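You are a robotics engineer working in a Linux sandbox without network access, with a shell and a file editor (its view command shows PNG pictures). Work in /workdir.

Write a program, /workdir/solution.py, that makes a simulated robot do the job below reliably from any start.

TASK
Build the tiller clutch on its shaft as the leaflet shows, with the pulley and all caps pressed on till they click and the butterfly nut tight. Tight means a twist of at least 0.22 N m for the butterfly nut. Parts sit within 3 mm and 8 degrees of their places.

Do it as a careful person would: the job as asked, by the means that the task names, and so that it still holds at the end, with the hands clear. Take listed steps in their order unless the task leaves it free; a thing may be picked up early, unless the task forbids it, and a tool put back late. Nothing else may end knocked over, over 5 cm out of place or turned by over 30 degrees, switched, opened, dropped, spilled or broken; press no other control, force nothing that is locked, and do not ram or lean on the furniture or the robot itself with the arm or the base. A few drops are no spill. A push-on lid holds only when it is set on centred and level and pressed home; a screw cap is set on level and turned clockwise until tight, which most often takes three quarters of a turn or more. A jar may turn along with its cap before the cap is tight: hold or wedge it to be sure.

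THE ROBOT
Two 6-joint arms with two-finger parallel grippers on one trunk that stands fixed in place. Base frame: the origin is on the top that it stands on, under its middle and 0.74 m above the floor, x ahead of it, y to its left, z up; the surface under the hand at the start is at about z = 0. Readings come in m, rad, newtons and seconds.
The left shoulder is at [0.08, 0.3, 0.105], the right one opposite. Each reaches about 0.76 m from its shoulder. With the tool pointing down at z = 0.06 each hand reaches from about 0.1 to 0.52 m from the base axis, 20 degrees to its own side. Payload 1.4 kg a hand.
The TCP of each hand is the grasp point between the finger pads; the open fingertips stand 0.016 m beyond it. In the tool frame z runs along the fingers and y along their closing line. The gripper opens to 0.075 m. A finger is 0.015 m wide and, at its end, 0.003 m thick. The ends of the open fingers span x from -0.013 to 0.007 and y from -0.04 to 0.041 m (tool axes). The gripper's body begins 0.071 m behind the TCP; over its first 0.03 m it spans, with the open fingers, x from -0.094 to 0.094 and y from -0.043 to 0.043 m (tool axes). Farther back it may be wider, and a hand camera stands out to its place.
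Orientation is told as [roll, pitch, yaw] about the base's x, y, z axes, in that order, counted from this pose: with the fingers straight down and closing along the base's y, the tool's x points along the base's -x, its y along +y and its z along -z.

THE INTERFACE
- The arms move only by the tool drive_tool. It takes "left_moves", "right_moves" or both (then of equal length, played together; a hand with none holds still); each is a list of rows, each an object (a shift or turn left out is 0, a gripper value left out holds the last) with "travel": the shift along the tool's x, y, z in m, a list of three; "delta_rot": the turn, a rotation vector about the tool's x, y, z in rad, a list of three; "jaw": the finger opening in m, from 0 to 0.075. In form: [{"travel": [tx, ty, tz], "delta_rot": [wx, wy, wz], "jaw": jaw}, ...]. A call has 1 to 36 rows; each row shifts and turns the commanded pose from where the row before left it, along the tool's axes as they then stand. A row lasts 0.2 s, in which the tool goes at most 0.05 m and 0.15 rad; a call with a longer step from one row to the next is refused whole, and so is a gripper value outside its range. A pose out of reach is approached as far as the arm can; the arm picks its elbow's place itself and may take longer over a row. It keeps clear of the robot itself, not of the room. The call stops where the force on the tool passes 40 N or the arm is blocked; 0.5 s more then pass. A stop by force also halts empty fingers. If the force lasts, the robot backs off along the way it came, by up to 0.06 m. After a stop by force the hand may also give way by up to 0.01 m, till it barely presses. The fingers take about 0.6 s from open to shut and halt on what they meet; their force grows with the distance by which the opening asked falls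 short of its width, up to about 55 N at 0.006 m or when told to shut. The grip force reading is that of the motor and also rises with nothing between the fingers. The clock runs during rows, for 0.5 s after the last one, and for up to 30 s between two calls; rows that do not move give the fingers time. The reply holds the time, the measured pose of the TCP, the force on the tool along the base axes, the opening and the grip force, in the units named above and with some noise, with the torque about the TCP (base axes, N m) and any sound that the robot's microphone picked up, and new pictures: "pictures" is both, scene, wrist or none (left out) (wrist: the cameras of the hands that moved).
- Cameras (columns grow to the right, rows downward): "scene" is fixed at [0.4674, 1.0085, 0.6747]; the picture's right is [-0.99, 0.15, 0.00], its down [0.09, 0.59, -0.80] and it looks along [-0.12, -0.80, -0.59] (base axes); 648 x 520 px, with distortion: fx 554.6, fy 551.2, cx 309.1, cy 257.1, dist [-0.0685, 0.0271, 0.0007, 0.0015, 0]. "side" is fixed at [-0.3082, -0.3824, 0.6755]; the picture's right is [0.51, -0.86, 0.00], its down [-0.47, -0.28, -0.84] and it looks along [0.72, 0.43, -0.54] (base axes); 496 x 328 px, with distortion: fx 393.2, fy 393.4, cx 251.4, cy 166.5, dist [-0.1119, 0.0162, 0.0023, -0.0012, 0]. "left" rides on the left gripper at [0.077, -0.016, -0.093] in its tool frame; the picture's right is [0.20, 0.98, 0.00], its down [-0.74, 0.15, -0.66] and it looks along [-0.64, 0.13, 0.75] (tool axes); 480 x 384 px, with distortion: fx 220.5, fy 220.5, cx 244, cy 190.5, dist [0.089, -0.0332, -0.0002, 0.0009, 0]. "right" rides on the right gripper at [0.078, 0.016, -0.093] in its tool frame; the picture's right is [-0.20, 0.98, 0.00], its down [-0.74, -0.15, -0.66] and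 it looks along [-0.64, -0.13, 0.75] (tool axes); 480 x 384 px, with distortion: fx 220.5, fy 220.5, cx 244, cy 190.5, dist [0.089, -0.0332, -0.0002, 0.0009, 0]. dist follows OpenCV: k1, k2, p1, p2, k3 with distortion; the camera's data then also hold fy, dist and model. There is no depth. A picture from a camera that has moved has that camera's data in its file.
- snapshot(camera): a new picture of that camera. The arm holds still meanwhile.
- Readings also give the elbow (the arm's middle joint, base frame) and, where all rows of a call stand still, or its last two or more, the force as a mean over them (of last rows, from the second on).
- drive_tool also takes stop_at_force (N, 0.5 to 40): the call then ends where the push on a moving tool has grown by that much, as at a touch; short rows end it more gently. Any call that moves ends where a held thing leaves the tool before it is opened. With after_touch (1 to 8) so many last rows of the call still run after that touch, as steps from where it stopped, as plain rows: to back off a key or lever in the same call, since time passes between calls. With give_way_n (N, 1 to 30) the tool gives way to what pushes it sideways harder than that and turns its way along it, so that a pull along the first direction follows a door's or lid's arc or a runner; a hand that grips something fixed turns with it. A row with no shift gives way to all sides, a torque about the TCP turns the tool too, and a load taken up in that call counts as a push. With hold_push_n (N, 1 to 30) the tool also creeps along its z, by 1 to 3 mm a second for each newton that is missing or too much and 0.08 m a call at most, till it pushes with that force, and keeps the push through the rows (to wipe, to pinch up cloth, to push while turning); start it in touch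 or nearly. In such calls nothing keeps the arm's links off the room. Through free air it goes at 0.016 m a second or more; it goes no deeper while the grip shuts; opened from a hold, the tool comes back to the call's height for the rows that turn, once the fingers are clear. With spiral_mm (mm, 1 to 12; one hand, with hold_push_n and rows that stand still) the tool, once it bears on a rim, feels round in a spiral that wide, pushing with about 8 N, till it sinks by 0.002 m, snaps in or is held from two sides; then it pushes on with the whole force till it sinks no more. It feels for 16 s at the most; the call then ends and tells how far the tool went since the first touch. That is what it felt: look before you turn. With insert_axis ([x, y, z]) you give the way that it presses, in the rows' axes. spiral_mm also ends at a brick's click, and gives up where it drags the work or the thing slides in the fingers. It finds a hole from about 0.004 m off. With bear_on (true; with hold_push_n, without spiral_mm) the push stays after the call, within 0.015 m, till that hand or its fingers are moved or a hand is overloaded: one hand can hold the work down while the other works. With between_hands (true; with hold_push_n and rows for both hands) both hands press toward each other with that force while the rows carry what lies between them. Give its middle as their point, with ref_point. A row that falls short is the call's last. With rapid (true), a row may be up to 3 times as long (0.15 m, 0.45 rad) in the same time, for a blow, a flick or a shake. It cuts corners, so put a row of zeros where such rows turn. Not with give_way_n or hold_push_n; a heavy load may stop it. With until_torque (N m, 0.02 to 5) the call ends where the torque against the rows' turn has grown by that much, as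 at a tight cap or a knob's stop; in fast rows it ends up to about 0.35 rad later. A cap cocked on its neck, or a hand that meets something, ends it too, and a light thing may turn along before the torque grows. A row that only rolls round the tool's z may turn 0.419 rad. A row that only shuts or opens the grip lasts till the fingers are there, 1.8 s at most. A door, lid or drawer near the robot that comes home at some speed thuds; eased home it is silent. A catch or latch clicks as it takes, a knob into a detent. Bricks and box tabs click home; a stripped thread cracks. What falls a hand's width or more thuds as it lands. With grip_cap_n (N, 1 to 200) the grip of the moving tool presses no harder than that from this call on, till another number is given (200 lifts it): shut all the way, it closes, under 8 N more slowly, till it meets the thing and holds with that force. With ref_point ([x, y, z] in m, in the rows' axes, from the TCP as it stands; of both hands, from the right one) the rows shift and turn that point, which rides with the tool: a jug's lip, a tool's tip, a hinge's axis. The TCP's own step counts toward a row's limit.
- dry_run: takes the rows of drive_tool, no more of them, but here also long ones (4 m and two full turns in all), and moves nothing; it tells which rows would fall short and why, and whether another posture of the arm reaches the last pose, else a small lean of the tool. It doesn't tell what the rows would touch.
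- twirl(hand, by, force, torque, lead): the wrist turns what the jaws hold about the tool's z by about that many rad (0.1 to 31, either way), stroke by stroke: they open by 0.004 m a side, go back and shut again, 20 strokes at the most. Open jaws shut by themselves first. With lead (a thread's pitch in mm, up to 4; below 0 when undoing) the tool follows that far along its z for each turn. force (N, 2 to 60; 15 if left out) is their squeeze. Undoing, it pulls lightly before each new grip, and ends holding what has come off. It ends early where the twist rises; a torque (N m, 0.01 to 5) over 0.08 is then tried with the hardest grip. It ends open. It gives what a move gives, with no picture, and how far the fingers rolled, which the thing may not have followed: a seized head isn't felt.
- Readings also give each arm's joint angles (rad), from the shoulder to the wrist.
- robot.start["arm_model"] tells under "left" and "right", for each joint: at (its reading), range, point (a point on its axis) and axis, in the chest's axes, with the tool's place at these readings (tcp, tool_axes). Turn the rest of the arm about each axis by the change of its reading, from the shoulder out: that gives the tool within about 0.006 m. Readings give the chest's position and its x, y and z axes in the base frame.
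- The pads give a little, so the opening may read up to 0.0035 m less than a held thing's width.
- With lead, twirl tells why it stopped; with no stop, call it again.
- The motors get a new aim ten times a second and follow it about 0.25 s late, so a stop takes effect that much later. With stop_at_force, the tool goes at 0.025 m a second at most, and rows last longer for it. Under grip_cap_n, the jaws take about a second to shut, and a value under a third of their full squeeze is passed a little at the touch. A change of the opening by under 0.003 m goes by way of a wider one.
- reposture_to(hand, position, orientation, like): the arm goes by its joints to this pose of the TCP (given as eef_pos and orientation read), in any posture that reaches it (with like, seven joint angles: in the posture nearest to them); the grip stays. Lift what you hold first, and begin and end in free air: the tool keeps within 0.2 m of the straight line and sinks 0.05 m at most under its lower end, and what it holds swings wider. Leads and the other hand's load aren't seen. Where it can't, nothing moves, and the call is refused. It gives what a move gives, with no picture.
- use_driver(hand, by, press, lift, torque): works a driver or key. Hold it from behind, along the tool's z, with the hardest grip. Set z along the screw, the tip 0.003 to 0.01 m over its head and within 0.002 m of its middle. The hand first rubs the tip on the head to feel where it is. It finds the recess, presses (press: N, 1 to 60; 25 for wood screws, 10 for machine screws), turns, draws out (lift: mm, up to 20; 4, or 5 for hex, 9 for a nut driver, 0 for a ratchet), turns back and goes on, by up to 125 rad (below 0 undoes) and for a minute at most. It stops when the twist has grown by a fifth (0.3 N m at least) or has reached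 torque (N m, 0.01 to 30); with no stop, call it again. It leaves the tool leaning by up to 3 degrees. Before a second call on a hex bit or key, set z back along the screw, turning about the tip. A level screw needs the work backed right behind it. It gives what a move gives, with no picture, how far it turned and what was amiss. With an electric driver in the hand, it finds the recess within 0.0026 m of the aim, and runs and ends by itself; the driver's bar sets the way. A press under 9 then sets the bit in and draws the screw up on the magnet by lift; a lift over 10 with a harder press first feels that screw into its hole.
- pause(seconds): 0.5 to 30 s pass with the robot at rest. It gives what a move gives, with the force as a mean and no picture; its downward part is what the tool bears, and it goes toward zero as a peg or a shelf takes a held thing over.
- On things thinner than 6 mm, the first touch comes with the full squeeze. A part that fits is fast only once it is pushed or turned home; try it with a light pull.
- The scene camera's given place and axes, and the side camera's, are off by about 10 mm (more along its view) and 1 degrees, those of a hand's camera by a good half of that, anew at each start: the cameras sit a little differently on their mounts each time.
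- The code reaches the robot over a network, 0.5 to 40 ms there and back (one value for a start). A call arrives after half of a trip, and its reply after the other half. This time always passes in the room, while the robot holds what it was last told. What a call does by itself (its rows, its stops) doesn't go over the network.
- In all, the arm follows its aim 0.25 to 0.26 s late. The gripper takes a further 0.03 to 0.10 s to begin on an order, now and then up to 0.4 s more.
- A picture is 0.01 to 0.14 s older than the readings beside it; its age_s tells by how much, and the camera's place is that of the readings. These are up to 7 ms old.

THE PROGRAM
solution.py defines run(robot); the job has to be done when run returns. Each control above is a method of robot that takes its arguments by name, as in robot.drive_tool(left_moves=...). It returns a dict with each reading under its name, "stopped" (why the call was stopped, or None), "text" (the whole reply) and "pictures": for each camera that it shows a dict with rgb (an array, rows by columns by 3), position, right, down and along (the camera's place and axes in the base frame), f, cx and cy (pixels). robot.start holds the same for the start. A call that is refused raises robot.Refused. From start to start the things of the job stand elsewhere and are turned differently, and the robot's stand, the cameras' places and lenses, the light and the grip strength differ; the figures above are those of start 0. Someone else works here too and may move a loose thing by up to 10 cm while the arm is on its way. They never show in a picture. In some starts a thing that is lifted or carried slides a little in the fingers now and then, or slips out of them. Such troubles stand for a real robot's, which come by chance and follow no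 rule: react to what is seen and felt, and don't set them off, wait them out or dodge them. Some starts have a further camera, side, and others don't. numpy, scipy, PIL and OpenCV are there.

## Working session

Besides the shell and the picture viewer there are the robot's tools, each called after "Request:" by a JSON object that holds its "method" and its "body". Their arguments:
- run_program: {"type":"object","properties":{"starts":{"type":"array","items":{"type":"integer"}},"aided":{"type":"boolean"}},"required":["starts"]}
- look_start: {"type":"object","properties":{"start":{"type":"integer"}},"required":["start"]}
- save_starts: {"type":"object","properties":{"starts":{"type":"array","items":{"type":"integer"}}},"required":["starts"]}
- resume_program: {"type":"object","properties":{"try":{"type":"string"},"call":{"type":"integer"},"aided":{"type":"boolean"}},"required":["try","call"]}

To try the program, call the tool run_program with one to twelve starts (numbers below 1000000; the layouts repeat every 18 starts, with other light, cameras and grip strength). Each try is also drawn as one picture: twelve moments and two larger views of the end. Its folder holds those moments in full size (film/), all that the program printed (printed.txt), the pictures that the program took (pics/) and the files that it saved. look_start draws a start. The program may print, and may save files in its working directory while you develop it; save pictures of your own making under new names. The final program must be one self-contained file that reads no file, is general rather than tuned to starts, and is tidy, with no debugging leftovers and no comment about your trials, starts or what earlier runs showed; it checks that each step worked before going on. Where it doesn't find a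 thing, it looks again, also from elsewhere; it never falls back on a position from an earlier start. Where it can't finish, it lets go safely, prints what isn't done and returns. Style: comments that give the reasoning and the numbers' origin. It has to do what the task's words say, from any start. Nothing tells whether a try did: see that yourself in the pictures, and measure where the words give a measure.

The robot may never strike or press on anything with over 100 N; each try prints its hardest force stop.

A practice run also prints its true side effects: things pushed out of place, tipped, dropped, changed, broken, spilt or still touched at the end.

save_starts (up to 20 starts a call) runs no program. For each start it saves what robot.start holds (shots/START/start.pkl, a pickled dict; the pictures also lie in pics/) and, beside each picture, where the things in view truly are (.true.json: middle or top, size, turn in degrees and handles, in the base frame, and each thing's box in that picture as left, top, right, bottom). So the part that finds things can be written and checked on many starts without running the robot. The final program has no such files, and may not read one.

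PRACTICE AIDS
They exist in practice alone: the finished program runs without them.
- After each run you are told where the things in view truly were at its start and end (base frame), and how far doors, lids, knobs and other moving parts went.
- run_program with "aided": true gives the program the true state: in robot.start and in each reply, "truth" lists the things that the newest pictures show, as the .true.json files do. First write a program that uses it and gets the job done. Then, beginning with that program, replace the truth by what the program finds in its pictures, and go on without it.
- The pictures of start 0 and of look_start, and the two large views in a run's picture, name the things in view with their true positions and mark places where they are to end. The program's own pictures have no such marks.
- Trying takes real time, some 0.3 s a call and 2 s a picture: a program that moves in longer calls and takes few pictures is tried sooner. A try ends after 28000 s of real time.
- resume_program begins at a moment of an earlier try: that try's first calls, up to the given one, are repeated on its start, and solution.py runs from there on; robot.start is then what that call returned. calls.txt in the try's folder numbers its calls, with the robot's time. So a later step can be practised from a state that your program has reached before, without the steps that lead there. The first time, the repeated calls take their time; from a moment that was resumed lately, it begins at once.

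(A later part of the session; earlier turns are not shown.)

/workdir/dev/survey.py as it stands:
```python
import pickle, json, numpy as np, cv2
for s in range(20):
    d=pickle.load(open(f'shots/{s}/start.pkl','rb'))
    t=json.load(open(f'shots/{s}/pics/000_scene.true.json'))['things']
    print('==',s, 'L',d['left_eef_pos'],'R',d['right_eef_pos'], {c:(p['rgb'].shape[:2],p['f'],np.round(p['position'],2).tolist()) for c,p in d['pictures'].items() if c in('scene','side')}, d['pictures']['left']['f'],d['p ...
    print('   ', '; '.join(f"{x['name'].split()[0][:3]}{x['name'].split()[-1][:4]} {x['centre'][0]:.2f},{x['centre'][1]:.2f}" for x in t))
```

View /workdir/view/scenes0.png

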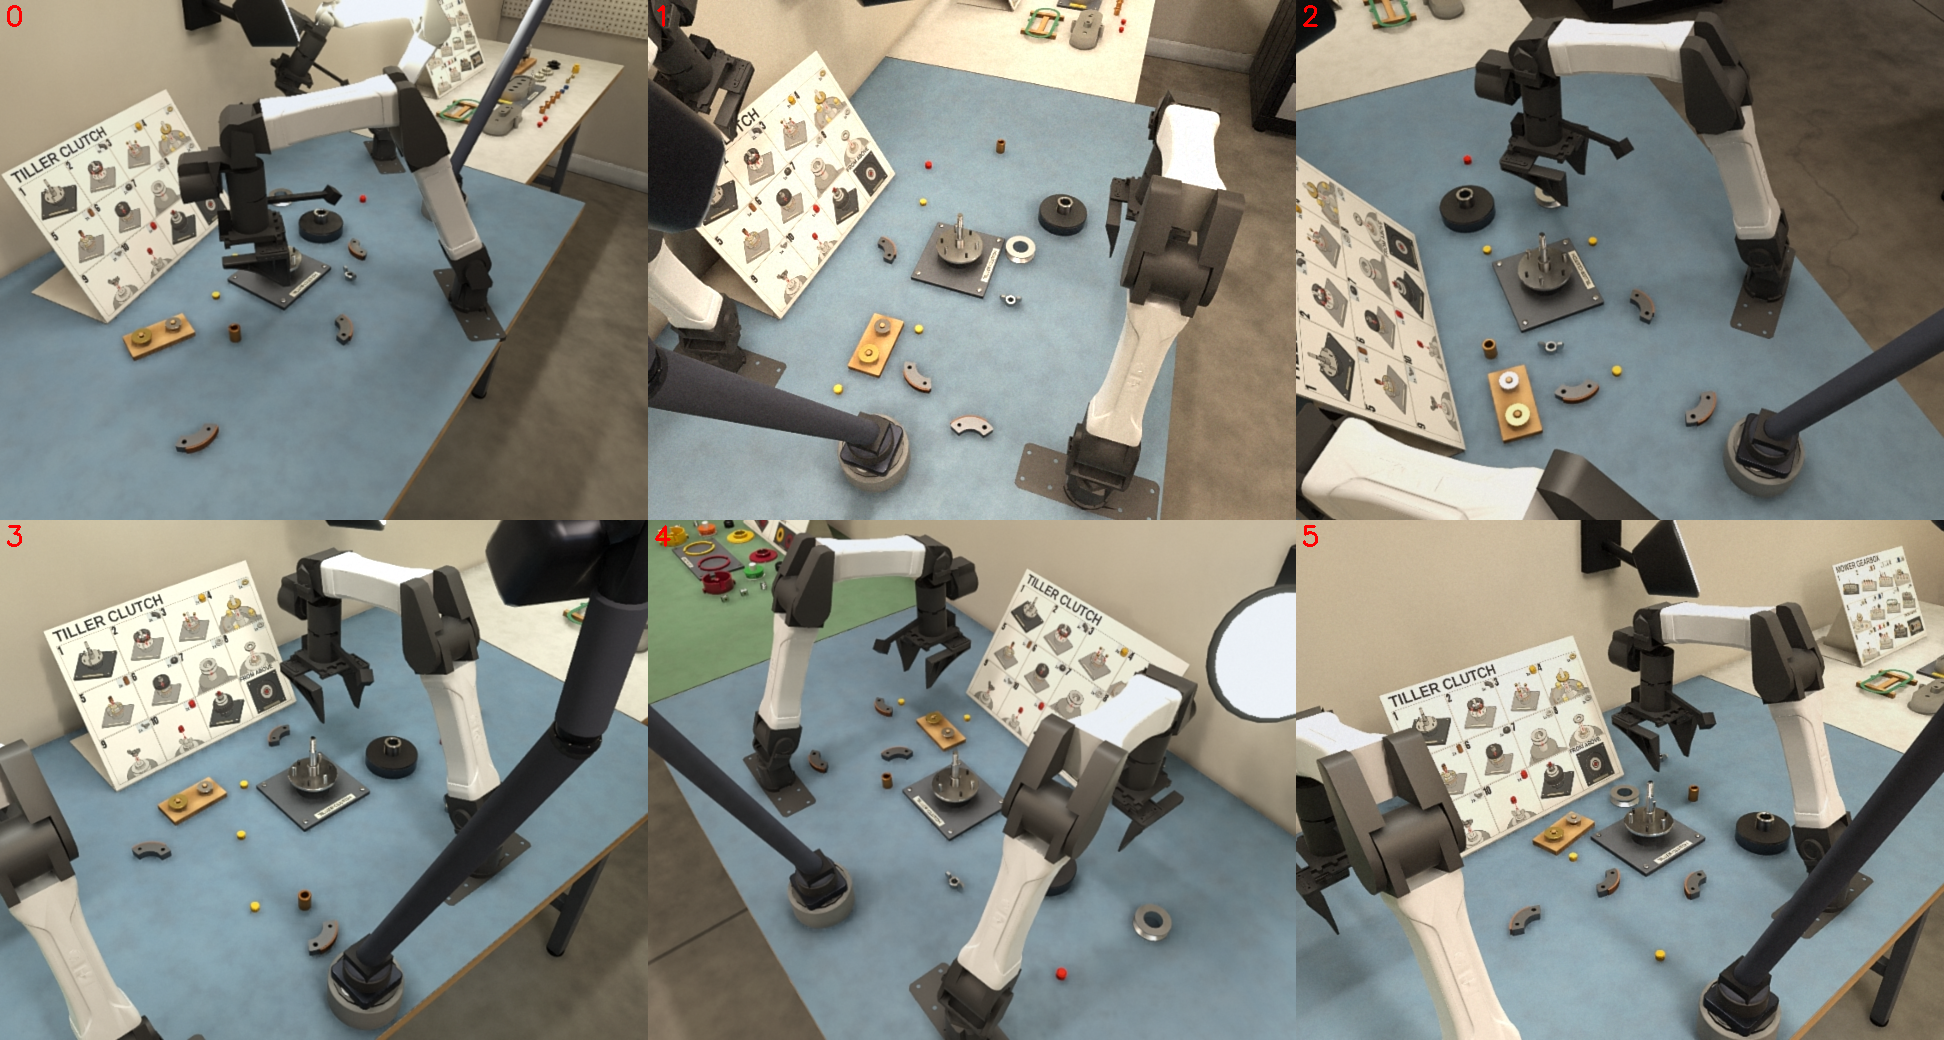

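View /workdir/view/scenes1.png

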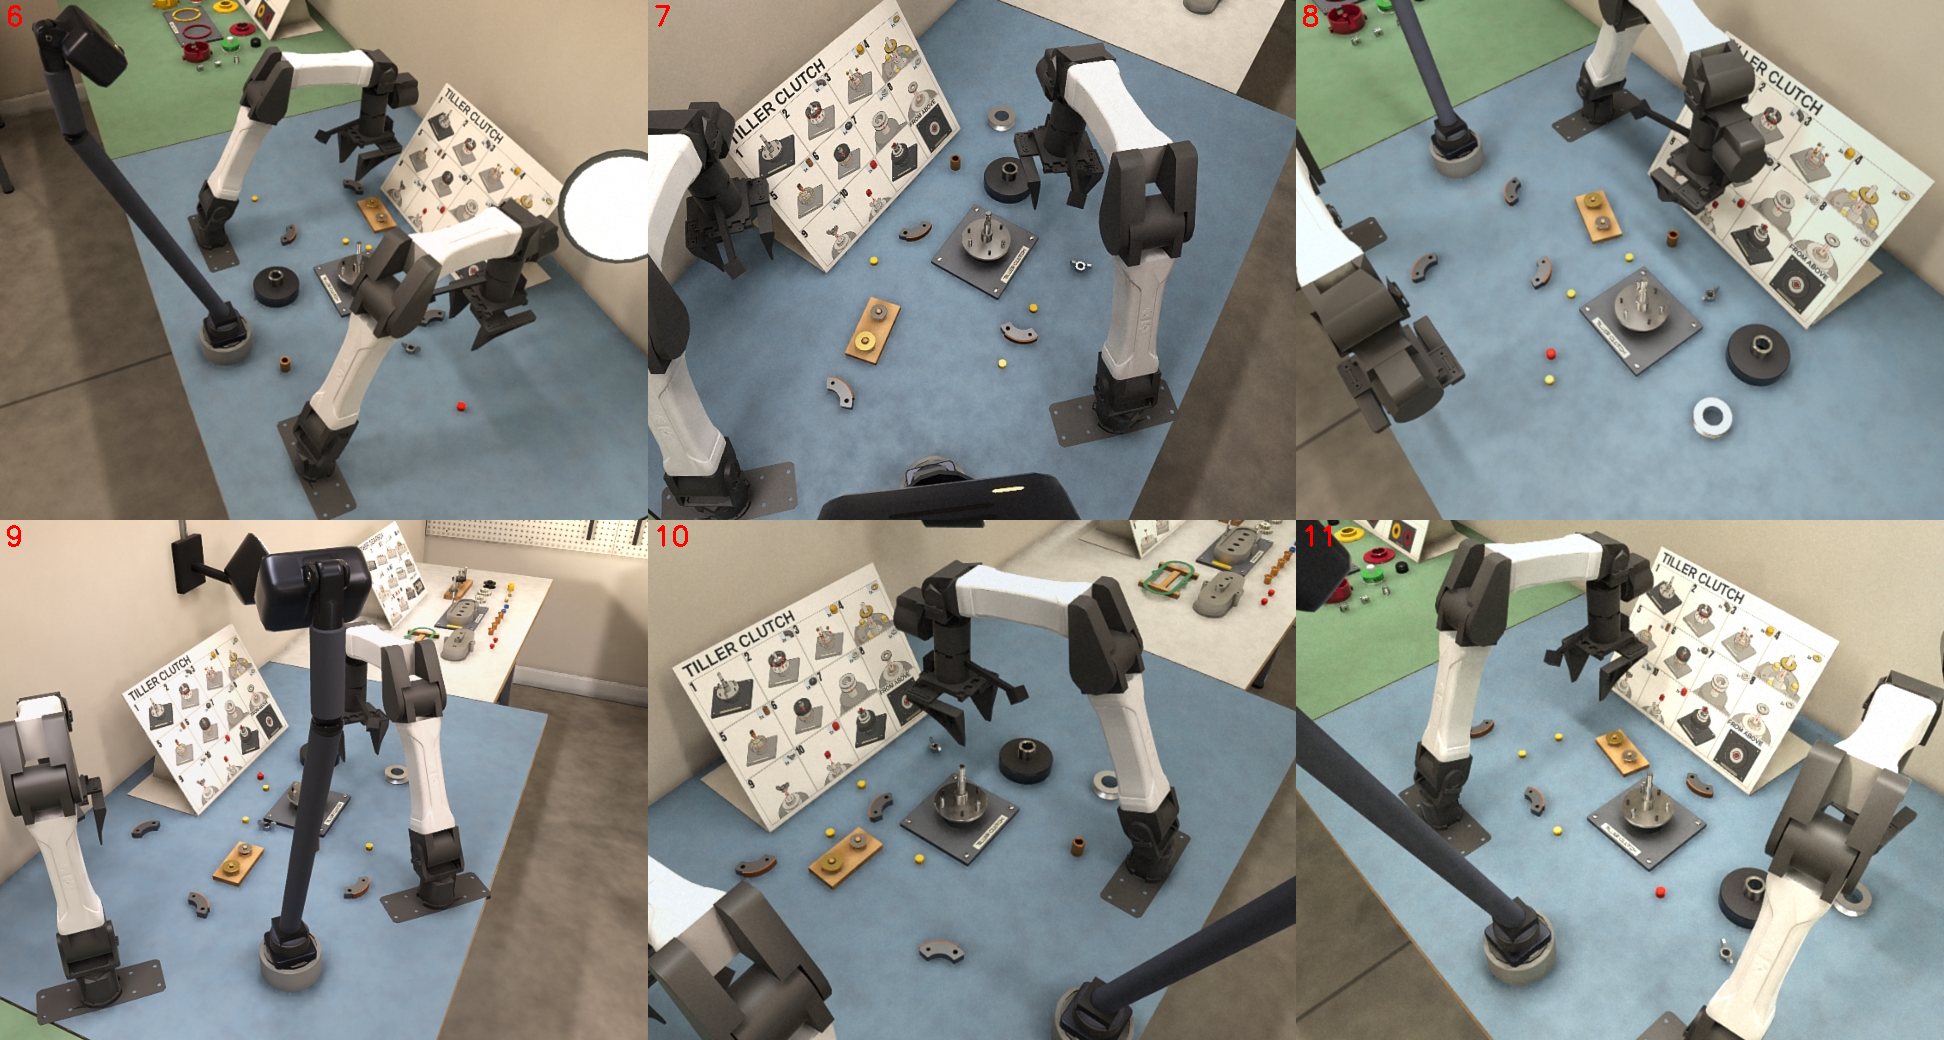

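View /workdir/view/scenes2.png

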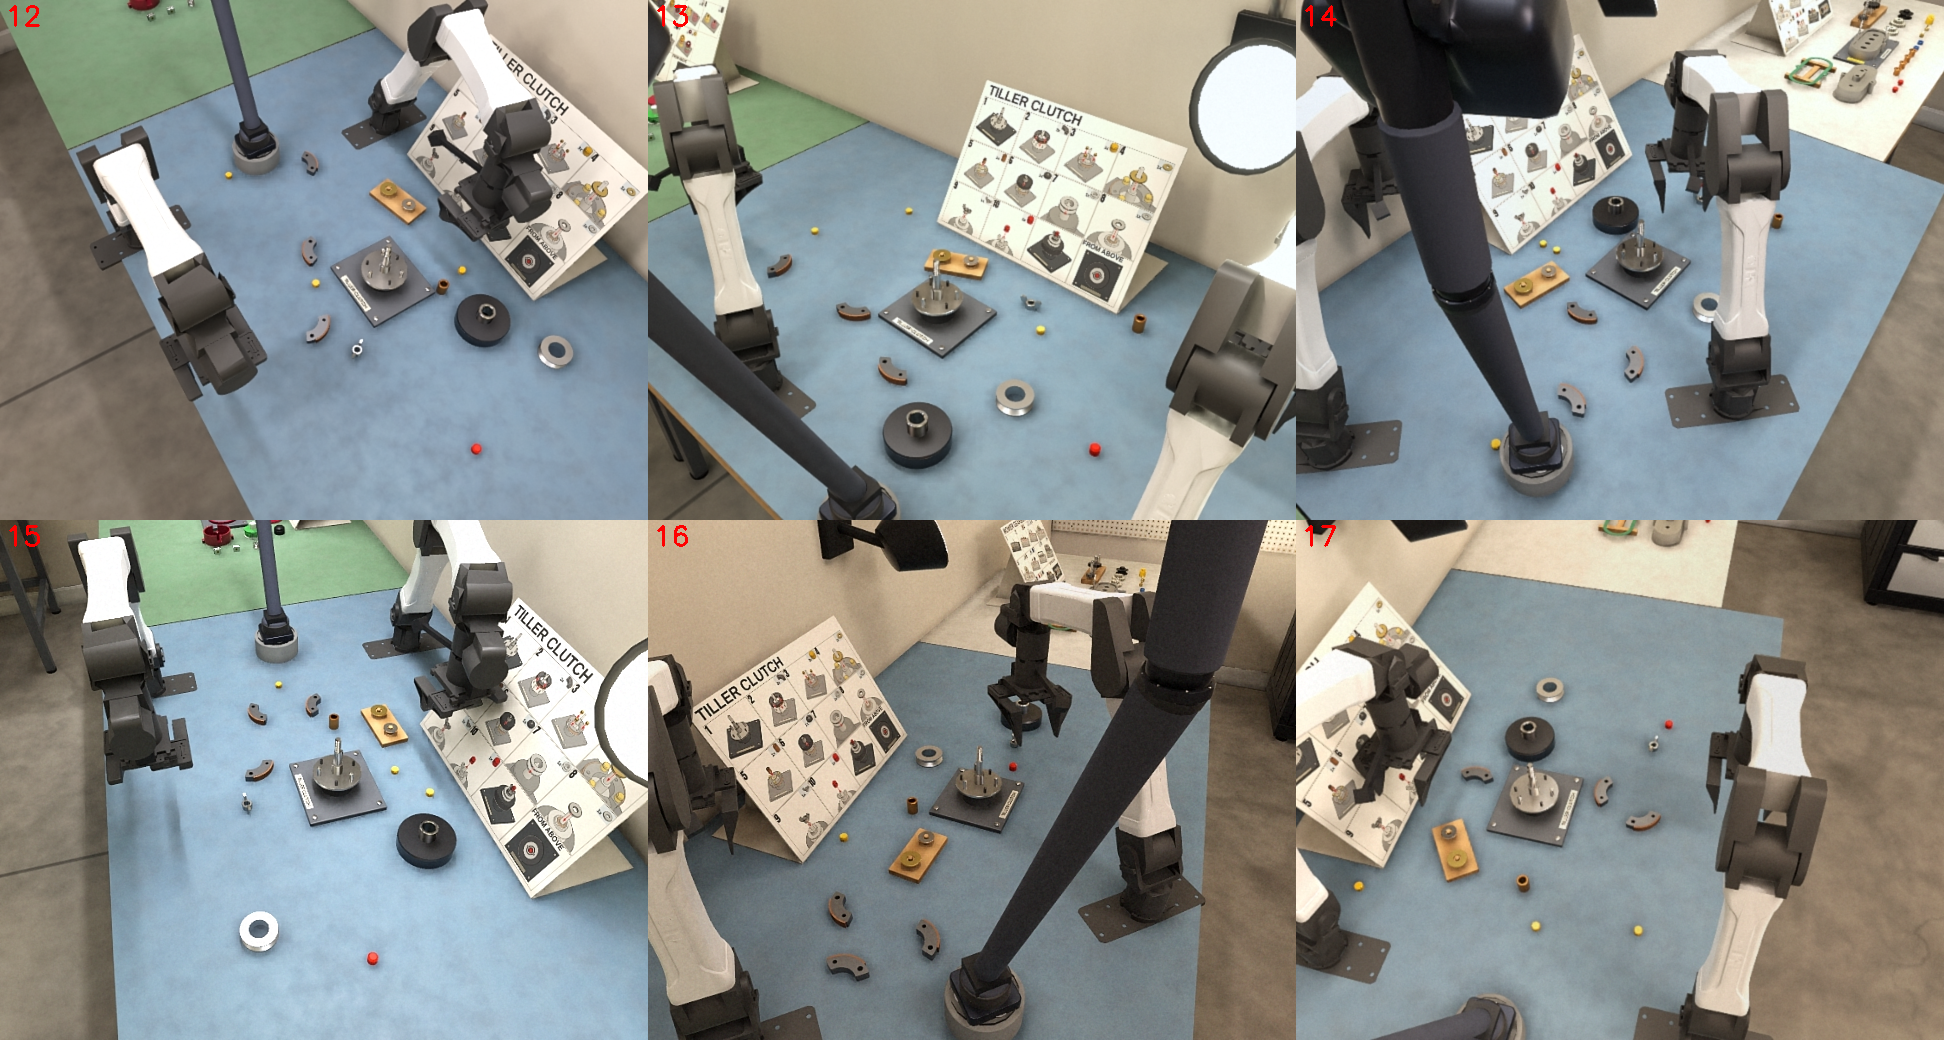

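```bash
cd /workdir; cat > solution.py <<'E'
import numpy as np, pickle, time, os, sys
from scipy.spatial.transform import Rotation as Rot
R0=np.diag([-1.,1,-1])
LOG=[]
def pose(r,h):
    return np.array(r[h+'_eef_pos']), Rot.from_euler('xyz',r[h+'_orientation']).as_matrix()@R0
def rows_to(p,R,p1,R1,step=0.04,ang=0.14):
    w=Rot.from_matrix(R.T@R1).as_rotvec()
    n=int(max(1,np.ceil(np.linalg.norm(p1-p)/step),np.ceil(np.linalg.norm(w)/ang)))
    rows=[]
    for i in range(n):
        Ri=R@Rot.from_rotvec(w*i/n).as_matrix()
        rows.append({'travel':(Ri.T@(p1-p)/n).tolist(),'delta_rot':(w/n).tolist()})
    return rows
def run(robot):
    np.set_printoptions(precision=4,suppress=True)
    print(os.getcwd(), os.listdir('.'), os.path.exists('/workdir/dev/survey.py'))
    r=robot.start; h='right'
    LOG.append(dict(r))
    print(r.get('truth'))
    p,R=pose(r,h)
    c=r['pictures'][h]
    Rc=R.T@np.array([c['right'],c['down'],c['along']]).T; pc=R.T@(c['position']-p)
    def go(p1,R1,pic='wrist'):
        nonlocal r
        p,R=pose(r,h)
        rows=rows_to(p,R,p1,R1)
        t=time.time()
        r=robot.drive_tool(**{h+'_moves':rows+[{}]},pictures=pic)
        LOG.append(dict(r))
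        q,Q=pose(r,h)
        print('go',p1,'err',q-p1,Rot.from_matrix(Q@R1.T).as_rotvec(),r['stopped'],r['clock'],round(time.time()-t,2),r[h+'_joint angles'],r[h+'_contact_force'])
    L=[t for t in (r['truth']['things'] if isinstance(r['truth'],dict) else r['truth']) if 'leaflet' in t['name']][0]
    a=np.radians(L['yaw']); ex=np.array([np.cos(a),np.sin(a),0]); ey=np.array([-np.sin(a),np.cos(a),0]); ez=np.array([0,0,1.])
    le=np.radians(33)
    up=ez*np.cos(le)+ey*np.sin(le); n=np.cross(ex,up)
    C=np.array(L['centre'])
    go(p+[-0.05,0,0.08],R0)
    print(r['text'])
    print(robot.dry_run(right_moves=[{'travel':[-0.6,0,0]}]))
    for u,v,d in [(0,0,0.24),(0.13,0.07,0.165),(0,0.07,0.165),(-0.13,0.07,0.165),(-0.13,-0.04,0.165),(0,-0.04,0.165),(0.13,-0.04,0.165)]:
        Rw=np.array([-ex,up,-n]).T
        pw=C+ex*u+up*v+n*d
        Rt=Rw@Rc.T
        go(pw-Rt@pc,Rt)
    go(np.array([0.4,-0.2,0.2]),R0)
    for i in range(3):
        r=robot.drive_tool(right_moves=[{}]); print(pose(r,h)[0])
    for i in range(3):
        r=robot.drive_tool(right_moves=[{'travel':[0.001,0,0]}]); print(pose(r,h)[0])
    for P in [(0.3,-0.2,0.2),(0.3,-0.2,0.15),(0.24,-0.2,0.15),(0.34,-0.2,0.15),(0.38,-0.2,0.15)]:
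        go(np.array(P),R0,'both')
    print(r['text'])
    pickle.dump(LOG,open('log.pkl','wb'))
E
```

```text
(no output)
```

Request:
{"method": "run_program", "body": {"starts": [3], "aided": true}}

```text
start 3: the program ran to its end; ended at 17 s after 21 calls; force stops 0; side effects: none; picture: runs/003_start3/film.png
truly, at the start (base frame, m): clutch shoe middle [0.101, -0.014, 0.007], turned -163.0 degrees; clutch shoe middle [0.405, 0.096, 0.007], turned -41.0 degrees; clutch shoe middle [0.517, -0.245, 0.007], turned 20.0 degrees; thrust washer middle [0.463, 0.01, 0.023], turned -87.0 degrees; bearing sleeve middle [0.167, -0.031, 0.014], turned -104.0 degrees; clutch drum middle [0.325, -0.364, 0.025], turned 142.0 degrees; top washer middle [0.466, -0.046, 0.023], turned -87.0 degrees; pin cap middle [0.209, 0.03, 0.005], turned -73.0 degrees; pin cap middle [0.442, -0.112, 0.005], turned 177.0 degrees; pin cap middle [0.343, -0.037, 0.005], turned 31.0 degrees; belt pulley middle [0.337, -0.59, 0.009], turned 49.0 degrees; butterfly nut middle [0.169, -0.354, 0.011], turned 168.0 degrees; thread cap middle [0.302, -0.483, 0.007], turned 125.0 degrees; washer peg board middle [0.464, -0.018, 0.014], turned -87.0 degrees; clutch leaflet middle [0.676, -0.132, 0.133], turned -88.0 degrees
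truly, at the end (base frame, m): clutch shoe middle [0.101, -0.014, 0.007], turned -163.0 degrees; clutch shoe middle [0.405, 0.096, 0.007], turned -41.0 degrees; clutch shoe middle [0.517, -0.245, 0.007], turned 20.0 degrees; thrust washer middle [0.463, 0.01, 0.023], turned -87.0 degrees; bearing sleeve middle [0.167, -0.031, 0.014], turned -104.0 degrees; clutch drum middle [0.325, -0.364, 0.025], turned 142.0 degrees; top washer middle [0.466, -0.046, 0.023], turned -87.0 degrees; pin cap middle [0.209, 0.03, 0.005], turned -73.0 degrees; pin cap middle [0.442, -0.112, 0.005], turned 177.0 degrees; pin cap middle [0.343, -0.037, 0.005], turned 31.0 degrees; belt pulley middle [0.337, -0.59, 0.009], turned 49.0 degrees; butterfly nut middle [0.169, -0.354, 0.011], turned 168.0 degrees; thread cap middle [0.302, -0.483, 0.007], turned 125.0 degrees; washer peg board middle [0.464, -0.018, 0.014], turned -87.0 degrees; clutch leaflet middle [0.676, -0.132, 0.133], turned -88.0 degrees
2132] err [-0.2624 -0.2644 -0.0492] [ 0.033   0.2174 -0.195 ] None 3.9 1.21 [0.087, 0.461, 0.0, 1.089, 1.529, 1.567, 0.045] [-0.6, -1.8, -0.2]
go [ 0.6132 -0.0047  0.1209] err [-0.1745 -0.2235  0.0352] [ 0.0239  0.1815 -0.1613] None 4.9 1.49 [0.182, 0.578, 0.0, 0.935, 1.529, 1.583, 0.103] [-2.9, -0.8, -1.3]
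go [ 0.6177 -0.1347  0.1209] err [-0.1591 -0.0833  0.0307] [ 0.0264  0.1528 -0.1459] None 5.6 1.12 [0.199, 0.66, 0.0, 0.82, 1.536, 1.59, 0.106] [-2.9, -0.7, -1.9]
go [ 0.6223 -0.2646  0.1209] err [-0.145   0.0445  0.025 ] [ 0.0247  0.1256 -0.1264] None 6.3 1.23 [0.19, 0.726, 0.0, 0.73, 1.532, 1.593, 0.079] [-3.3, -0.1, -1.6]
go [ 0.4 -0.2  0.2] err [ 0.0713 -0.0203 -0.0579] [-0.004  -0.1315  0.1051] None 7.1 0.96 [0.192, 0.714, 0.0, 0.77, 1.529, 1.592, 0.084] [1.8, 0.7, 0.2]
[ 0.4712 -0.2203  0.1422]
[ 0.4712 -0.2203  0.1422]
[ 0.4712 -0.2203  0.1423]
[ 0.4703 -0.2206  0.1431]
[ 0.4694 -0.2205  0.1433]
[ 0.4681 -0.2208  0.1433]
go [ 0.3 -0.2  0.2] err [ 0.0571 -0.0079 -0.0191] [-0.0011 -0.066   0.0279] None 12.7 2.37 [0.276, 0.286, 0.0, 1.264, 1.527, 1.59, 0.248] [1.2, -0.1, 0.6]
go [ 0.3  -0.2   0.15] err [-0.0003 -0.0011  0.001 ] [-0.007 -0.     0.002] None 13.8 1.85 [0.34, 0.115, 0.0, 1.6, 1.429, 1.576, 0.337] [2.3, -0.3, 0.9]
go [ 0.24 -0.2   0.15] err [0.0007 0.0006 0.0003] [-0.    -0.001 -0.002] None 15.0 1.9 [0.422, -0.096, 0.0, 1.815, 1.421, 1.573, 0.424] [1.7, 1.2, 0.8]
go [ 0.34 -0.2   0.15] err [-0.0029  0.0005 -0.0005] [-0.002 -0.005 -0.005] None 16.3 2.32 [0.304, 0.248, 0.0, 1.447, 1.443, 1.574, 0.311] [-2.1, -0.6, -1.6]
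go [ 0.38 -0.2   0.15] err [-0.0005  0.0005  0.0006] [0.002 0.    0.   ] None 17.5 2.22 [0.269, 0.424, 0.0, 1.206, 1.51, 1.569, 0.269] [-1.7, -0.4, -1.3]
clock: 17.5
left_eef_pos: [0.3928, 0.2951, 0.1131]
left_orientation: [-0.007, 0.033, 0.002]
left_contact_force: [0.3, 0.6, -0.2]
left_wrist_torque: [0.02, -0.03, 0.02]
left_opening: 0.075
left_grip_force: 0.1
left_joint angles: [0.01, 0.442, 0.0, 1.337, 1.396, 1.564, 0.01]
left_elbow: [0.1929, 0.299, 0.344]
right_eef_pos: [0.3795, -0.1995, 0.1506]
right_orientation: [0.002, 0.0, 0.0]
right_contact_force: [-1.7, -0.4, -1.3]
right_wrist_torque: [0.02, -0.04, -0.02]
right_opening: 0.075
right_grip_force: 0.1
right_joint angles: [0.269, 0.424, 0.0, 1.206, 1.51, 1.569, 0.269]
right_elbow: [0.1841, -0.266, 0.346]
right joints allow a turn about the tool's z of: [1.745, -2.443]
chest position: [-0.0001, -0.0, 0.105]
chest axes: [[1.0, 0.0, 0.0], [0.0, 1.0, 0.0], [0.0, 0.0, 1.0]]
```

```bash
cd /workdir; ls -R runs/003_start3 | head -70 | tr '\n' ' '; cut -c1-900 runs/003_start3/printed.txt | head -32; cut -c1-300 runs/003_start3/calls.txt | head -8;  python3 - <<'E'
import pickle,glob
L=pickle.load(open(glob.glob('/workdir/runs/003_start3/**/log.pkl',recursive=True)[0],'rb'))
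print(L[2]['text'][:1500]); print(L[2].keys())
E
```

```text
runs/003_start3: calls.txt film film.png log.pkl pics printed.txt solution.py  runs/003_start3/film: 00_0s.png 01_6s.png 02_6s.png 03_11s.png 04_13s.png 05_14s.png 06_14s.png 07_15s.png 08_16s.png 09_17s.png 10_17s.png 11_17s.png  runs/003_start3/pics: 000_left.json 000_left.png 000_right.json 000_right.png 000_scene.json 000_scene.png 000_side.json 000_side.png 001_right.json 001_right.png 003_right.json 003_right.png 004_right.json 004_right.png 005_right.json 005_right.png 006_right.json 006_right.png 007_right.json 007_right.png 008_right.json 008_right.png 010_right.json 010_right.png 011_right.json 011_right.png 019_right.json 019_right.png 019_scene.json 019_scene.png 020_right.json 020_right.png 020_scene.json 020_scene.png 021_right.json 021_right.png 021_scene.json 021_scene.png 022_right.json 022_right.png 022_scene.json 022_scene.png 023_right.json 023_right.png 023_scene.json 023_scene.png /workdir/runs/003_start3 ['.link', 'solution.py', 'printed.txt', 'pics'] True
[{'name': 'clutch shoe', 'centre': [0.101, -0.014, 0.007], 'size': [0.029, 0.064, 0.013], 'yaw': -163.0, 'tilt': 0, 'foot_top_z': [0.0, 0.013]}, {'name': 'clutch shoe', 'centre': [0.405, 0.096, 0.007], 'size': [0.029, 0.064, 0.013], 'yaw': -41.0, 'tilt': 0, 'foot_top_z': [0.0, 0.013]}, {'name': 'clutch shoe', 'centre': [0.517, -0.245, 0.007], 'size': [0.029, 0.064, 0.013], 'yaw': 20.0, 'tilt': 0, 'foot_top_z': [0.0, 0.013]}, {'name': 'thrust washer', 'centre': [0.463, 0.01, 0.023], 'size': [0.034, 0.034, 0.003], 'yaw': -87.0, 'tilt': 0, 'foot_top_z': [0.021, 0.024]}, {'name': 'bearing sleeve', 'centre': [0.167, -0.031, 0.014], 'size': [0.02, 0.02, 0.028], 'yaw': -104.0, 'tilt': 0, 'foot_top_z': [0.0, 0.028]}, {'name': 'clutch drum', 'centre':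 [0.325, -0.364, 0.025], 'size': [0.097, 0.097, 0.05], 'yaw': 142.0, 'tilt': 0, 'foot_top_z': [0.0, 0.05]}, {'name': 'top washer', 'centre': [0.466,
go [ 0.3463 -0.295   0.199 ] err [ 0.0235  0.0002 -0.0403] [0.01   0.018  0.0019] None 1.0 1.35 [0.01, 0.346, 0.0, 1.286, 1.527, 1.56, 0.009] [-0.3, 0.0, -0.4]
clock: 1.0
left_eef_pos: [0.3928, 0.2951, 0.1131]
left_orientation: [-0.007, 0.033, 0.002]
left_contact_force: [0.2, 0.0, 0.0]
left_wrist_torque: [-0.01, 0.01, 0.0]
left_opening: 0.075
left_grip_force: 0.1
left_joint angles: [0.01, 0.442, 0.0, 1.337, 1.396, 1.564, 0.01]
left_elbow: [0.1929, 0.299, 0.344]
right_eef_pos: [0.3698, -0.2948, 0.1587]
right_orientation: [0.01, 0.018, 0.002]
right_contact_force: [-0.3, 0.0, -0.4]
right_wrist_torque: [0.04, -0.01, 0.01]
right_opening: 0.075
right_grip_force: 0.1
right_joint angles: [0.01, 0.346, 0.0, 1.286, 1.527, 1.56, 0.009]
right_elbow: [0.1689, -0.299, 0.353]
right hand out of reach, approached as far as the arm can: row 2 (row 2: joint 4 at its end (1 is at the shoulder); short by 0.011 m and 0.0 rad)
right joints allow a turn about the tool's z of: [2.094, -2.094]
chest position: [-0.0001, -0.0, 0.105]
chest axes: [[1.0, 0.0, 0.0], [0.0, 1.0, 0.0], [0.0, 0.0, 1.0]]
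{'stopped': None, 'text': 'right hand would fall short: row 1 (row 1: joint 4 at its end (1 is at the shoulder); short by 0.591 m and 0.0 rad; no clear posture reaches the last pose from here)', 'right hand would fall short': 'row 1 (row 1: joint 4 at its end (1 is at the shoulder); short by 0.591 m and 0.0 rad; no clear posture reaches the last pose from here)', 'truth': [{'name': 'clutch shoe', 'centre': [0.101, -0.014, 0.007], 'size': [0.029, 0.064, 0.013], 'yaw': -163.0, 'tilt': 0, 'foot_top_z': [0.0, 0.013]}, {'name': 'clutch shoe', 'centre': [0.405, 0.096, 0.007], 'size': [0.029, 0.064, 0.013], 'yaw': -41.0, 'tilt': 0, 'foot_top_z': [0.0, 0.013]}, {'name': 'clutch shoe', 'centre': [0.517, -0.245, 0.007], 'size': [0.029, 0.064, 0.013], 'yaw': 20.0, 'tilt': 0, 'foot_top_z': [0.0, 0.013]}, {'name': 'thrust washer', 'centre': [0.463, 0.01, 0.023], 'size': [0.034, 0.034, 0.003], 'yaw': 
go [ 0.5767 -0.1361  0.1953] err [-0.1903 -0.1418 -0.0297] [ 0.0324  0.2502 -0.2114] None 1.7 0.98 [0.059, 0.382, 0.0, 1.203, 1.529, 1.564, 0.033] [-3.1, -1.0, -1.7]
go [ 0.6822 -0.2625  0.2132] err [-0.2857 -0.0147 -0.0487] [ 0.0332  0.2403 -0.2072] None 2.4 0.98 [0.059, 0.417, 0.0, 1.155, 1.531, 1.564, 0.031] [-2.1, -0.4, -1.0]
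go [ 0.6776 -0.1326  0.2132] err [-0.2752 -0.1404 -0.0489] [ 0.0298  0.229  -0.1996] None 3.1 0.96 [0.073, 0.433, 0.0, 1.129, 1.529, 1.567, 0.033] [-1.5, 0.4, -0.8]
go [ 0.6731 -0.0026  0.2132] err [-0.2624 -0.2644 -0.0492] [ 0.033   0.2174 -0.195 ] None 3.9 1.21 [0.087, 0.461, 0.0, 1.089, 1.529, 1.567, 0.045] [-0.6, -1.8, -0.2]
go [ 0.6132 -0.0047  0.1209] err [-0.1745 -0.2235  0.0352] [ 0.0239  0.1815 -0.1613] None 4.9 1.49 [0.182, 0.578, 0.0, 0.935, 1.529, 1.583, 0.103] [-2.9, -0.8, -1.3]
go [ 0.6177 -0.1347  0.1209] err [-0.1591 -0.0833  0.0307] [ 0.0264  0.1528 -0.1459] None 5.6 1.12 [0.199, 0.66, 0.0, 0.82, 1.536, 1.59, 0.106] [-2.9, -0.7, -1.9]
go [ 0.6223 -0.2646  0.1209] err [-0.145   0.0445  0.025 ] [ 0.0247  0.1256 -0.1264] None 6.3 1.23 [0.19, 0.726, 0.0, 0.73, 1.532, 1.593, 0.079] [-3.3, -0.1, -1.6]
1 1.0 s drive_tool
2 1.0 s dry_run
3 1.7 s drive_tool
4 2.4 s drive_tool
5 3.1 s drive_tool
6 3.9 s drive_tool
7 4.9 s drive_tool
8 5.6 s drive_tool
clock: 1.7
left_eef_pos: [0.3928, 0.2952, 0.1131]
left_orientation: [-0.007, 0.033, 0.002]
left_contact_force: [0.0, 0.0, 0.3]
left_wrist_torque: [0.03, 0.02, -0.02]
left_opening: 0.075
left_grip_force: 0.1
left_joint angles: [0.01, 0.442, 0.0, 1.337, 1.396, 1.564, 0.01]
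left_elbow: [0.1929, 0.299, 0.344]
right_eef_pos: [0.3864, -0.2779, 0.1656]
right_orientation: [0.009, -0.03, 0.026]
right_contact_force: [-3.1, -1.0, -1.7]
right_wrist_torque: [0.03, 0.0, -0.01]
right_opening: 0.075
right_grip_force: 0.0
right_joint angles: [0.059, 0.382, 0.0, 1.203, 1.529, 1.564, 0.033]
right_elbow: [0.178, -0.2929, 0.3501]
right hand out of reach, approached as far as the arm can: row 1 (row 1: joint 4 at its end (1 is at the shoulder); short by 0.011 m and 0.017 rad)
right joints allow a turn about the tool's z of: [2.094, -2.094]
chest position: [-0.0001, -0.0, 0.105]
chest axes: [[1.0, 0.0, 0.0], [0.0, 1.0, 0.0], [0.0, 0.0, 1.0]]
dict_keys(['stopped', 'text', 'clock', 'left_eef_pos', 'left_orientation', 'left_contact_force', 'left_wrist_torque', 'left_opening', 'left_grip_force', 'left_joint angles', 'left_elbow', 'right_eef_pos', 'right_orientation', 'right_contact_force', 'right_wrist_torque', 'right_opening', 'right_grip_force', 'right_joint angles', 'right_elbow', 'right hand out of reach, approached as far as the arm can', "right joints allow a turn about the tool's z of", 'chest position', 'chest axes', 'truth', 'pictures'])
```

```bash
cd /workdir; python3 - <<'E'
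import pickle,numpy as np
from scipy.spatial.transform import Rotation as Rot
np.set_printoptions(precision=4,suppress=True,linewidth=160)
for s in (0,3,13):
  d=pickle.load(open(f'shots/{s}/start.pkl','rb'))
  for h in ('left','right'):
    m=d['arm_model'][h]
    R=np.eye(3);t=np.zeros(3);P=[];A=[]
    for i in range(7):
        p=np.array(m['point'][i]);a=np.array(m['axis'][i])
        P.append(R@p+t);A.append(R@a)
        q0=np.pi/2 if i==5 else 0
        Q=Rot.from_rotvec(a*(q0-m['at'][i])).as_matrix()
        t=t+R@(p-Q@p);R=R@Q
    if s==0: print(np.hstack([P,A])); print((R@np.array(m['tool_axes']).T).T, m['range'])
    print(s,h,R@m['tcp']+t, d['chest position'])
    R0=np.diag([-1.,1,-1]);Rt=Rot.from_euler('xyz',d[h+'_orientation']).as_matrix()@R0
    c=d['pictures'][h]
    print('cam',Rt.T@(c['position']-d[h+'_eef_pos']),(Rt.T@np.array([c['right'],c['down'],c['along']]).T).T.ravel(),c['f'],c['cx'],c['cy'],c['dist'])
E
```

```text
[[ 0.06    0.3    -0.0409  0.      0.     -1.    ]
 [ 0.08    0.3    -0.     -0.      1.      0.    ]
 [ 0.08    0.3    -0.      0.      0.      0.    ]
 [ 0.08    0.3     0.2641 -0.      1.      0.    ]
 [ 0.0201  0.3     0.5091 -0.      1.     -0.    ]
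 [-0.0194  0.3001  0.583  -1.     -0.     -0.    ]
 [ 0.0202  0.3001  0.6183  0.      0.0001 -1.    ]]
[[ 1.      0.      0.    ]
 [ 0.      1.      0.0001]
 [-0.     -0.0001  1.    ]] [[-2.58309, 3.01942], [-1.53589, 2.05949], [0.0, 0.0], [0.03491, 3.05433], [-1.53589, 1.53589], [0.03491, 3.10669], [-2.05949, 2.05949]]
0 left [0.0642 0.3    0.7494] [-0.0001, 0.0, 0.105]
cam [ 0.078  -0.0163 -0.0929] [ 0.201   0.9796 -0.0006 -0.738   0.151  -0.6578 -0.6443  0.1326  0.7532] 220.5 244.0 190.5 [ 0.089  -0.0332 -0.0002  0.0009  0.    ]
[[ 0.06   -0.3    -0.0409  0.      0.      1.    ]
 [ 0.08   -0.2999  0.      0.      1.      0.    ]
 [ 0.08   -0.2999  0.      0.      0.      0.    ]
 [ 0.08   -0.3     0.264   0.      1.      0.    ]
 [ 0.02   -0.3     0.509   0.      1.      0.    ]
 [-0.0195 -0.3     0.583   1.     -0.     -0.    ]
 [ 0.02   -0.3     0.6183  0.      0.      1.    ]]
[[ 1.     -0.     -0.0001]
 [-0.      1.     -0.0001]
 [ 0.      0.      1.    ]] [[-2.58309, 3.01942], [-1.53589, 2.05949], [0.0, 0.0], [0.03491, 3.05433], [-1.53589, 1.53589], [0.03491, 3.10669], [-2.05949, 2.05949]]
0 right [ 0.064  -0.3     0.7493] [-0.0001, 0.0, 0.105]
cam [ 0.0769  0.0162 -0.0935] [-0.2054  0.9786 -0.0008 -0.7376 -0.1554 -0.6571 -0.6431 -0.1343  0.7538] 220.5 244.0 190.5 [ 0.089  -0.0332 -0.0002  0.0009  0.    ]
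3 left [0.0639 0.3    0.7494] [-0.0001, -0.0, 0.105]
cam [ 0.0772 -0.0167 -0.0931] [ 0.2025  0.9793 -0.0002 -0.7391  0.1528 -0.656  -0.6423  0.1331  0.7547] 220.5 244.0 190.5 [ 0.089  -0.0332 -0.0002  0.0009  0.    ]
3 right [ 0.0639 -0.3     0.7494] [-0.0001, -0.0, 0.105]
cam [ 0.0773  0.0168 -0.0938] [-0.2044  0.9789  0.0006 -0.7387 -0.1537 -0.6563 -0.6423 -0.1346  0.7546] 220.5 244.0 190.5 [ 0.089  -0.0332 -0.0002  0.0009  0.    ]
13 left [0.0639 0.3    0.7493] [0.0001, 0.0001, 0.1049]
cam [ 0.0775 -0.0153 -0.0929] [ 0.2003  0.9797 -0.0006 -0.7384  0.1505 -0.6574 -0.644   0.1321  0.7535] 220.5 244.0 190.5 [ 0.089  -0.0332 -0.0002  0.0009  0.    ]
13 right [ 0.0639 -0.3     0.7494] [0.0001, 0.0001, 0.1049]
cam [ 0.0774  0.0152 -0.094 ] [-0.2045  0.9789 -0.0014 -0.7382 -0.1552 -0.6565 -0.6428 -0.1332  0.7543] 220.5 244.0 190.5 [ 0.089  -0.0332 -0.0002  0.0009  0.    ]
```

```bash
cd /workdir; cat > dev/kin.py <<'E'
import numpy as np, pickle, time, cv2
from scipy.spatial.transform import Rotation as Rot
np.set_printoptions(precision=4,suppress=True,linewidth=170)
DOWN=np.diag([-1.,1,-1])
BASE={'left':np.array([0.06,0.3,0.105]),'right':np.array([0.06,-0.3,0.105])}
UPPER=0.264; FORE=np.hypot(0.06,0.245); FORE_A=np.arctan2(0.06,0.245); L45=0.074; TCP=np.array([0.044,0,0.1664])
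LO=np.array([-2.58,-1.536,0.035,-1.536,-1.536,-2.06]); HI=np.array([2.58,2.06,3.05,1.536,1.536,2.06])
def rx(a): c,s=np.cos(a),np.sin(a); return np.array([[1,0,0],[0,c,-s],[0,s,c]])
def ry(a): c,s=np.cos(a),np.sin(a); return np.array([[c,0,s],[0,1,0],[-s,0,c]])
def rz(a): c,s=np.cos(a),np.sin(a); return np.array([[c,-s,0],[s,c,0],[0,0,1]])
def fk(h,q):
    R=rz(q[0]); p=BASE[h]+R@[0.02,0,0]
    R=R@ry(q[1]); p=p+R@[0,0,UPPER]
    R=R@ry(q[2]); p=p+R@[-0.06,0,0.245]
    R=R@ry(q[3]); p=p+R@[0,0,L45]
    R=R@rx(q[4])@rz(q[5])
    return p+R@TCP,R
def ik(h,p,R):
    w=p-R@TCP-BASE[h]
    q1=np.arctan2(w[1],w[0]); M=rz(-q1)@R
    q5=np.arcsin(np.clip(-M[1,2],-1,1)); th=np.arctan2(M[0,2],M[2,2])%(2*np.pi); q6=np.arctan2(M[1,0],M[1,1])
    r=np.hypot(w[0],w[1])-0.02-L45*np.sin(th); z=w[2]-L45*np.cos(th)
    c=(r*r+z*z-UPPER**2-FORE**2)/(2*UPPER*FORE)
    if abs(c)>1: return None
    b=np.arccos(c); q2=np.arctan2(r,z)-np.arctan2(FORE*np.sin(b),UPPER+FORE*c); q3=b+FORE_A
    return np.array([q1,q2,q3,th-q2-q3,q5,q6])
def margin(q):
    return -9 if q is None else min((q-LO).min(),(HI-q).min())
def pose(r,h):
    return np.array(r[h+'_eef_pos']), Rot.from_euler('xyz',r[h+'_orientation']).as_matrix()@DOWN
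def joints(r,h):
    a=r[h+'_joint angles']; s=1 if h=='right' else -1
    return np.array([s*a[0],a[1],a[3],a[4],s*(a[5]-np.pi/2),s*a[6]])
def tool(head,tilt,side=0): return rz(head)@ry(-tilt)@rx(side)@DOWN
def rows_along(poses):
    return [{'travel':(R.T@(p1-p)).tolist(),'delta_rot':Rot.from_matrix(R.T@R1).as_rotvec().tolist()} for (p,R),(p1,R1) in zip(poses,poses[1:])]
def line(p,R,p1,R1,step=0.04,ang=0.13):
    w=Rot.from_matrix(R.T@R1).as_rotvec()
    n=int(max(1,np.ceil(np.linalg.norm(p1-p)/step),np.ceil(np.linalg.norm(w)/ang)))
    return [(p+(p1-p)*i/n,R@Rot.from_rotvec(w*i/n).as_matrix()) for i in range(n+1)]
class Dev:
    def __init__(s,robot):
        s.robot=robot; s.r=robot.start; s.log=[dict(s.r,tag='start')]
    def call(s,name,tag='',**k):
        s.r=getattr(s.robot,name)(**k); s.log.append(dict(s.r,tag=tag,args=k)); return s.r
    def drive(s,h,rows,tag='',pictures='none',**k):
        while len(rows)>36:
            s.call('drive_tool',**{h+'_moves':rows[:30]}); rows=rows[30:]
        return s.call('drive_tool',tag,**{h+'_moves':rows},pictures=pictures,**k)
    def go(s,h,p1,R1,pic='none',tag='',lin=False,step=0.04,quiet=False,**k):
        p1=np.array(p1,float); p,R=pose(s.r,h); q0=joints(s.r,h); q1=ik(h,p1,R1)
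        if margin(q1)<0.0: print('unreachable',tag,p1,q1); return False
        if lin: P=line(p,R,p1,R1,step)
        else:
            n=1
            while True:
                P=[(p,R)]+[fk(h,q0+(q1-q0)*i/n) for i in range(1,n+1)]
                if all(np.linalg.norm(x['travel'])<step and np.linalg.norm(x['delta_rot'])<0.13 for x in rows_along(P)): break
                n+=1
        s.drive(h,rows_along(P)+([{}] if not k else []),tag,pic,**k)
        a,A=pose(s.r,h)
        if not quiet: print('go',tag,p1,'err',a-p1,s.r['stopped'],s.r['clock'],s.r[h+'_contact_force'],s.extra())
        return True
    def extra(s):
        return [l for l in s.r['text'].split('\n') if not l.startswith(('left_','right_','clock','chest')) and 'joints allow' not in l]
    def things(s,name): return [t for t in s.r['truth'] if name in t['name']]
    def save(s): pickle.dump(s.log,open('log.pkl','wb'))
E
cat > solution.py <<'E'
import sys; sys.path.insert(0,'/workdir/dev')
from kin import *
def run(robot):
    D=Dev(robot); h='right'
    L=D.things('leaflet')[0]
    a=np.radians(L['yaw']); ex=np.array([np.cos(a),np.sin(a),0]); ey=np.array([-np.sin(a),np.cos(a),0]); ez=np.array([0,0,1.])
    le=np.radians(33)
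    up=ez*np.cos(le)+ey*np.sin(le); n=np.cross(ex,up)
    C=np.array(L['centre']); pc=np.array([0.077,0.016,-0.093])
    for u,v,d in [(0,0,0.26),(0.15,0.07,0.16),(0.05,0.07,0.16),(-0.05,0.07,0.16),(-0.15,0.07,0.16),(-0.15,-0.04,0.16),(-0.05,-0.04,0.16),(0.05,-0.04,0.16),(0.15,-0.04,0.16)]:
        R=tool(a+np.pi/2,np.radians(42))
        D.go(h,C+ex*u+up*v+n*d-R@pc,R,'wrist','leaf',quiet=True)
    for P,hd in [((0.38,-0.2,0.2),0.3),((0.33,-0.2,0.16),0.3),((0.38,-0.2,0.15),0),((0.34,-0.15,0.15),1.5),((0.34,-0.26,0.15),-1.2)]:
        D.go(h,P,ry(-0.25)@tool(hd,0.1),'both','shaft')
    D.save()
E
python3 - <<'E'
import json,glob,numpy as np
for s in range(18):
    T={}
    for f in glob.glob(f'/workdir/shots/{s}/pics/*.true.json'):
        for x in json.load(open(f))['things']: T[x['name'],tuple(x['centre'])]=x
    o=[]
    for (n,c),x in T.items():
        dl=np.hypot(c[0]-.06,c[1]-.3);dr=np.hypot(c[0]-.06,c[1]+.3)
        if 'leaf' in n: o.insert(0,f"leaf {c[:2]} {x['yaw']}")
        elif min(dl,dr)>0.55 or min(dl,dr)<0.2 or np.hypot(c[0],c[1])<0.15: o.append(f'{n} {c[:2]} L{dl:.2f} R{dr:.2f}')
    print(s,len(T),'; '.join(o))
E
```

```text
0 15 leaf (0.667, 0.038) -125.0; thrust washer (0.64, 0.325) L0.58 R0.85; washer peg board (0.614, 0.313) L0.55 R0.83
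1 15 leaf (0.386, 0.331) -6.0; clutch shoe (0.138, -0.01) L0.32 R0.30; clutch shoe (0.089, -0.118) L0.42 R0.18; bearing sleeve (0.742, 0.019) L0.74 R0.75; pin cap (0.079, 0.1) L0.20 R0.40; thread cap (0.635, 0.156) L0.59 R0.73
2 15 leaf (0.586, 0.035) -49.0; clutch shoe (0.095, -0.044) L0.35 R0.26; thread cap (0.658, -0.391) L0.91 R0.60
3 15 leaf (0.676, -0.132) -88.0; clutch shoe (0.101, -0.014) L0.32 R0.29; butterfly nut (0.169, -0.354) L0.66 R0.12
4 15 leaf (0.609, 0.08) -92.0; clutch shoe (0.144, 0.291) L0.08 R0.60; thread cap (0.216, -0.324) L0.64 R0.16
5 13 leaf (0.631, -0.106) -88.0; clutch drum (0.222, -0.355) L0.67 R0.17; pin cap (0.148, -0.016) L0.33 R0.30
6 15 leaf (0.596, 0.104) -88.0; clutch shoe (0.225, 0.24) L0.18 R0.56; bearing sleeve (0.085, -0.096) L0.40 R0.21; pin cap (0.195, 0.393) L0.16 R0.71
7 15 leaf (0.62, 0.026) -47.0; clutch shoe (0.219, -0.187) L0.51 R0.20; bearing sleeve (0.597, -0.162) L0.71 R0.55; pin cap (0.175, -0.147) L0.46 R0.19; belt pulley (0.696, -0.284) L0.86 R0.64
8 15 leaf (0.473, 0.358) -2.0; clutch shoe (0.14, 0.036) L0.28 R0.35; clutch shoe (0.194, -0.179) L0.50 R0.18; clutch drum (0.664, 0.156) L0.62 R0.76; belt pulley (0.695, 0.03) L0.69 R0.72
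9 15 leaf (0.667, -0.03) -46.0; clutch shoe (0.125, -0.173) L0.48 R0.14; pin cap (0.227, -0.243) L0.57 R0.18
10 14 leaf (0.668, -0.197) -92.0; bearing sleeve (0.164, -0.256) L0.57 R0.11; belt pulley (0.19, -0.414) L0.73 R0.17
11 15 leaf (0.594, 0.173) -94.0; clutch shoe (0.196, 0.214) L0.16 R0.53; pin cap (0.251, 0.325) L0.19 R0.65; butterfly nut (0.211, -0.202) L0.52 R0.18
12 15 leaf (0.378, 0.375) -2.0; clutch shoe (0.078, 0.09) L0.21 R0.39; pin cap (0.016, -0.078) L0.38 R0.23; belt pulley (0.683, 0.231) L0.63 R0.82; thread cap (0.741, 0.003) L0.74 R0.75
13 13 
14 15 leaf (0.646, -0.047) -44.0; clutch shoe (0.144, -0.162) L0.47 R0.16; clutch shoe (0.092, -0.058) L0.36 R0.24; pin cap (0.033, 0.06) L0.24 R0.36; belt pulley (0.241, -0.312) L0.64 R0.18
15 15 leaf (0.544, 0.318) 1.0; clutch drum (0.613, 0.109) L0.59 R0.69; pin cap (0.133, -0.027) L0.34 R0.28; belt pulley (0.697, -0.191) L0.80 R0.65; thread cap (0.78, -0.044) L0.80 R0.76
16 13 leaf (0.571, 0.094) -43.0; clutch shoe (0.129, 0.145) L0.17 R0.45; clutch shoe (0.129, 0.026) L0.28 R0.33; clutch drum (0.62, -0.389) L0.89 R0.57
17 15 leaf (0.423, 0.368) 0.0; pin cap (0.17, 0.296) L0.11 R0.61; pin cap (0.206, -0.174) L0.50 R0.19; belt pulley (0.679, 0.112) L0.65 R0.74; thread cap (0.645, -0.147) L0.74 R0.60
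```

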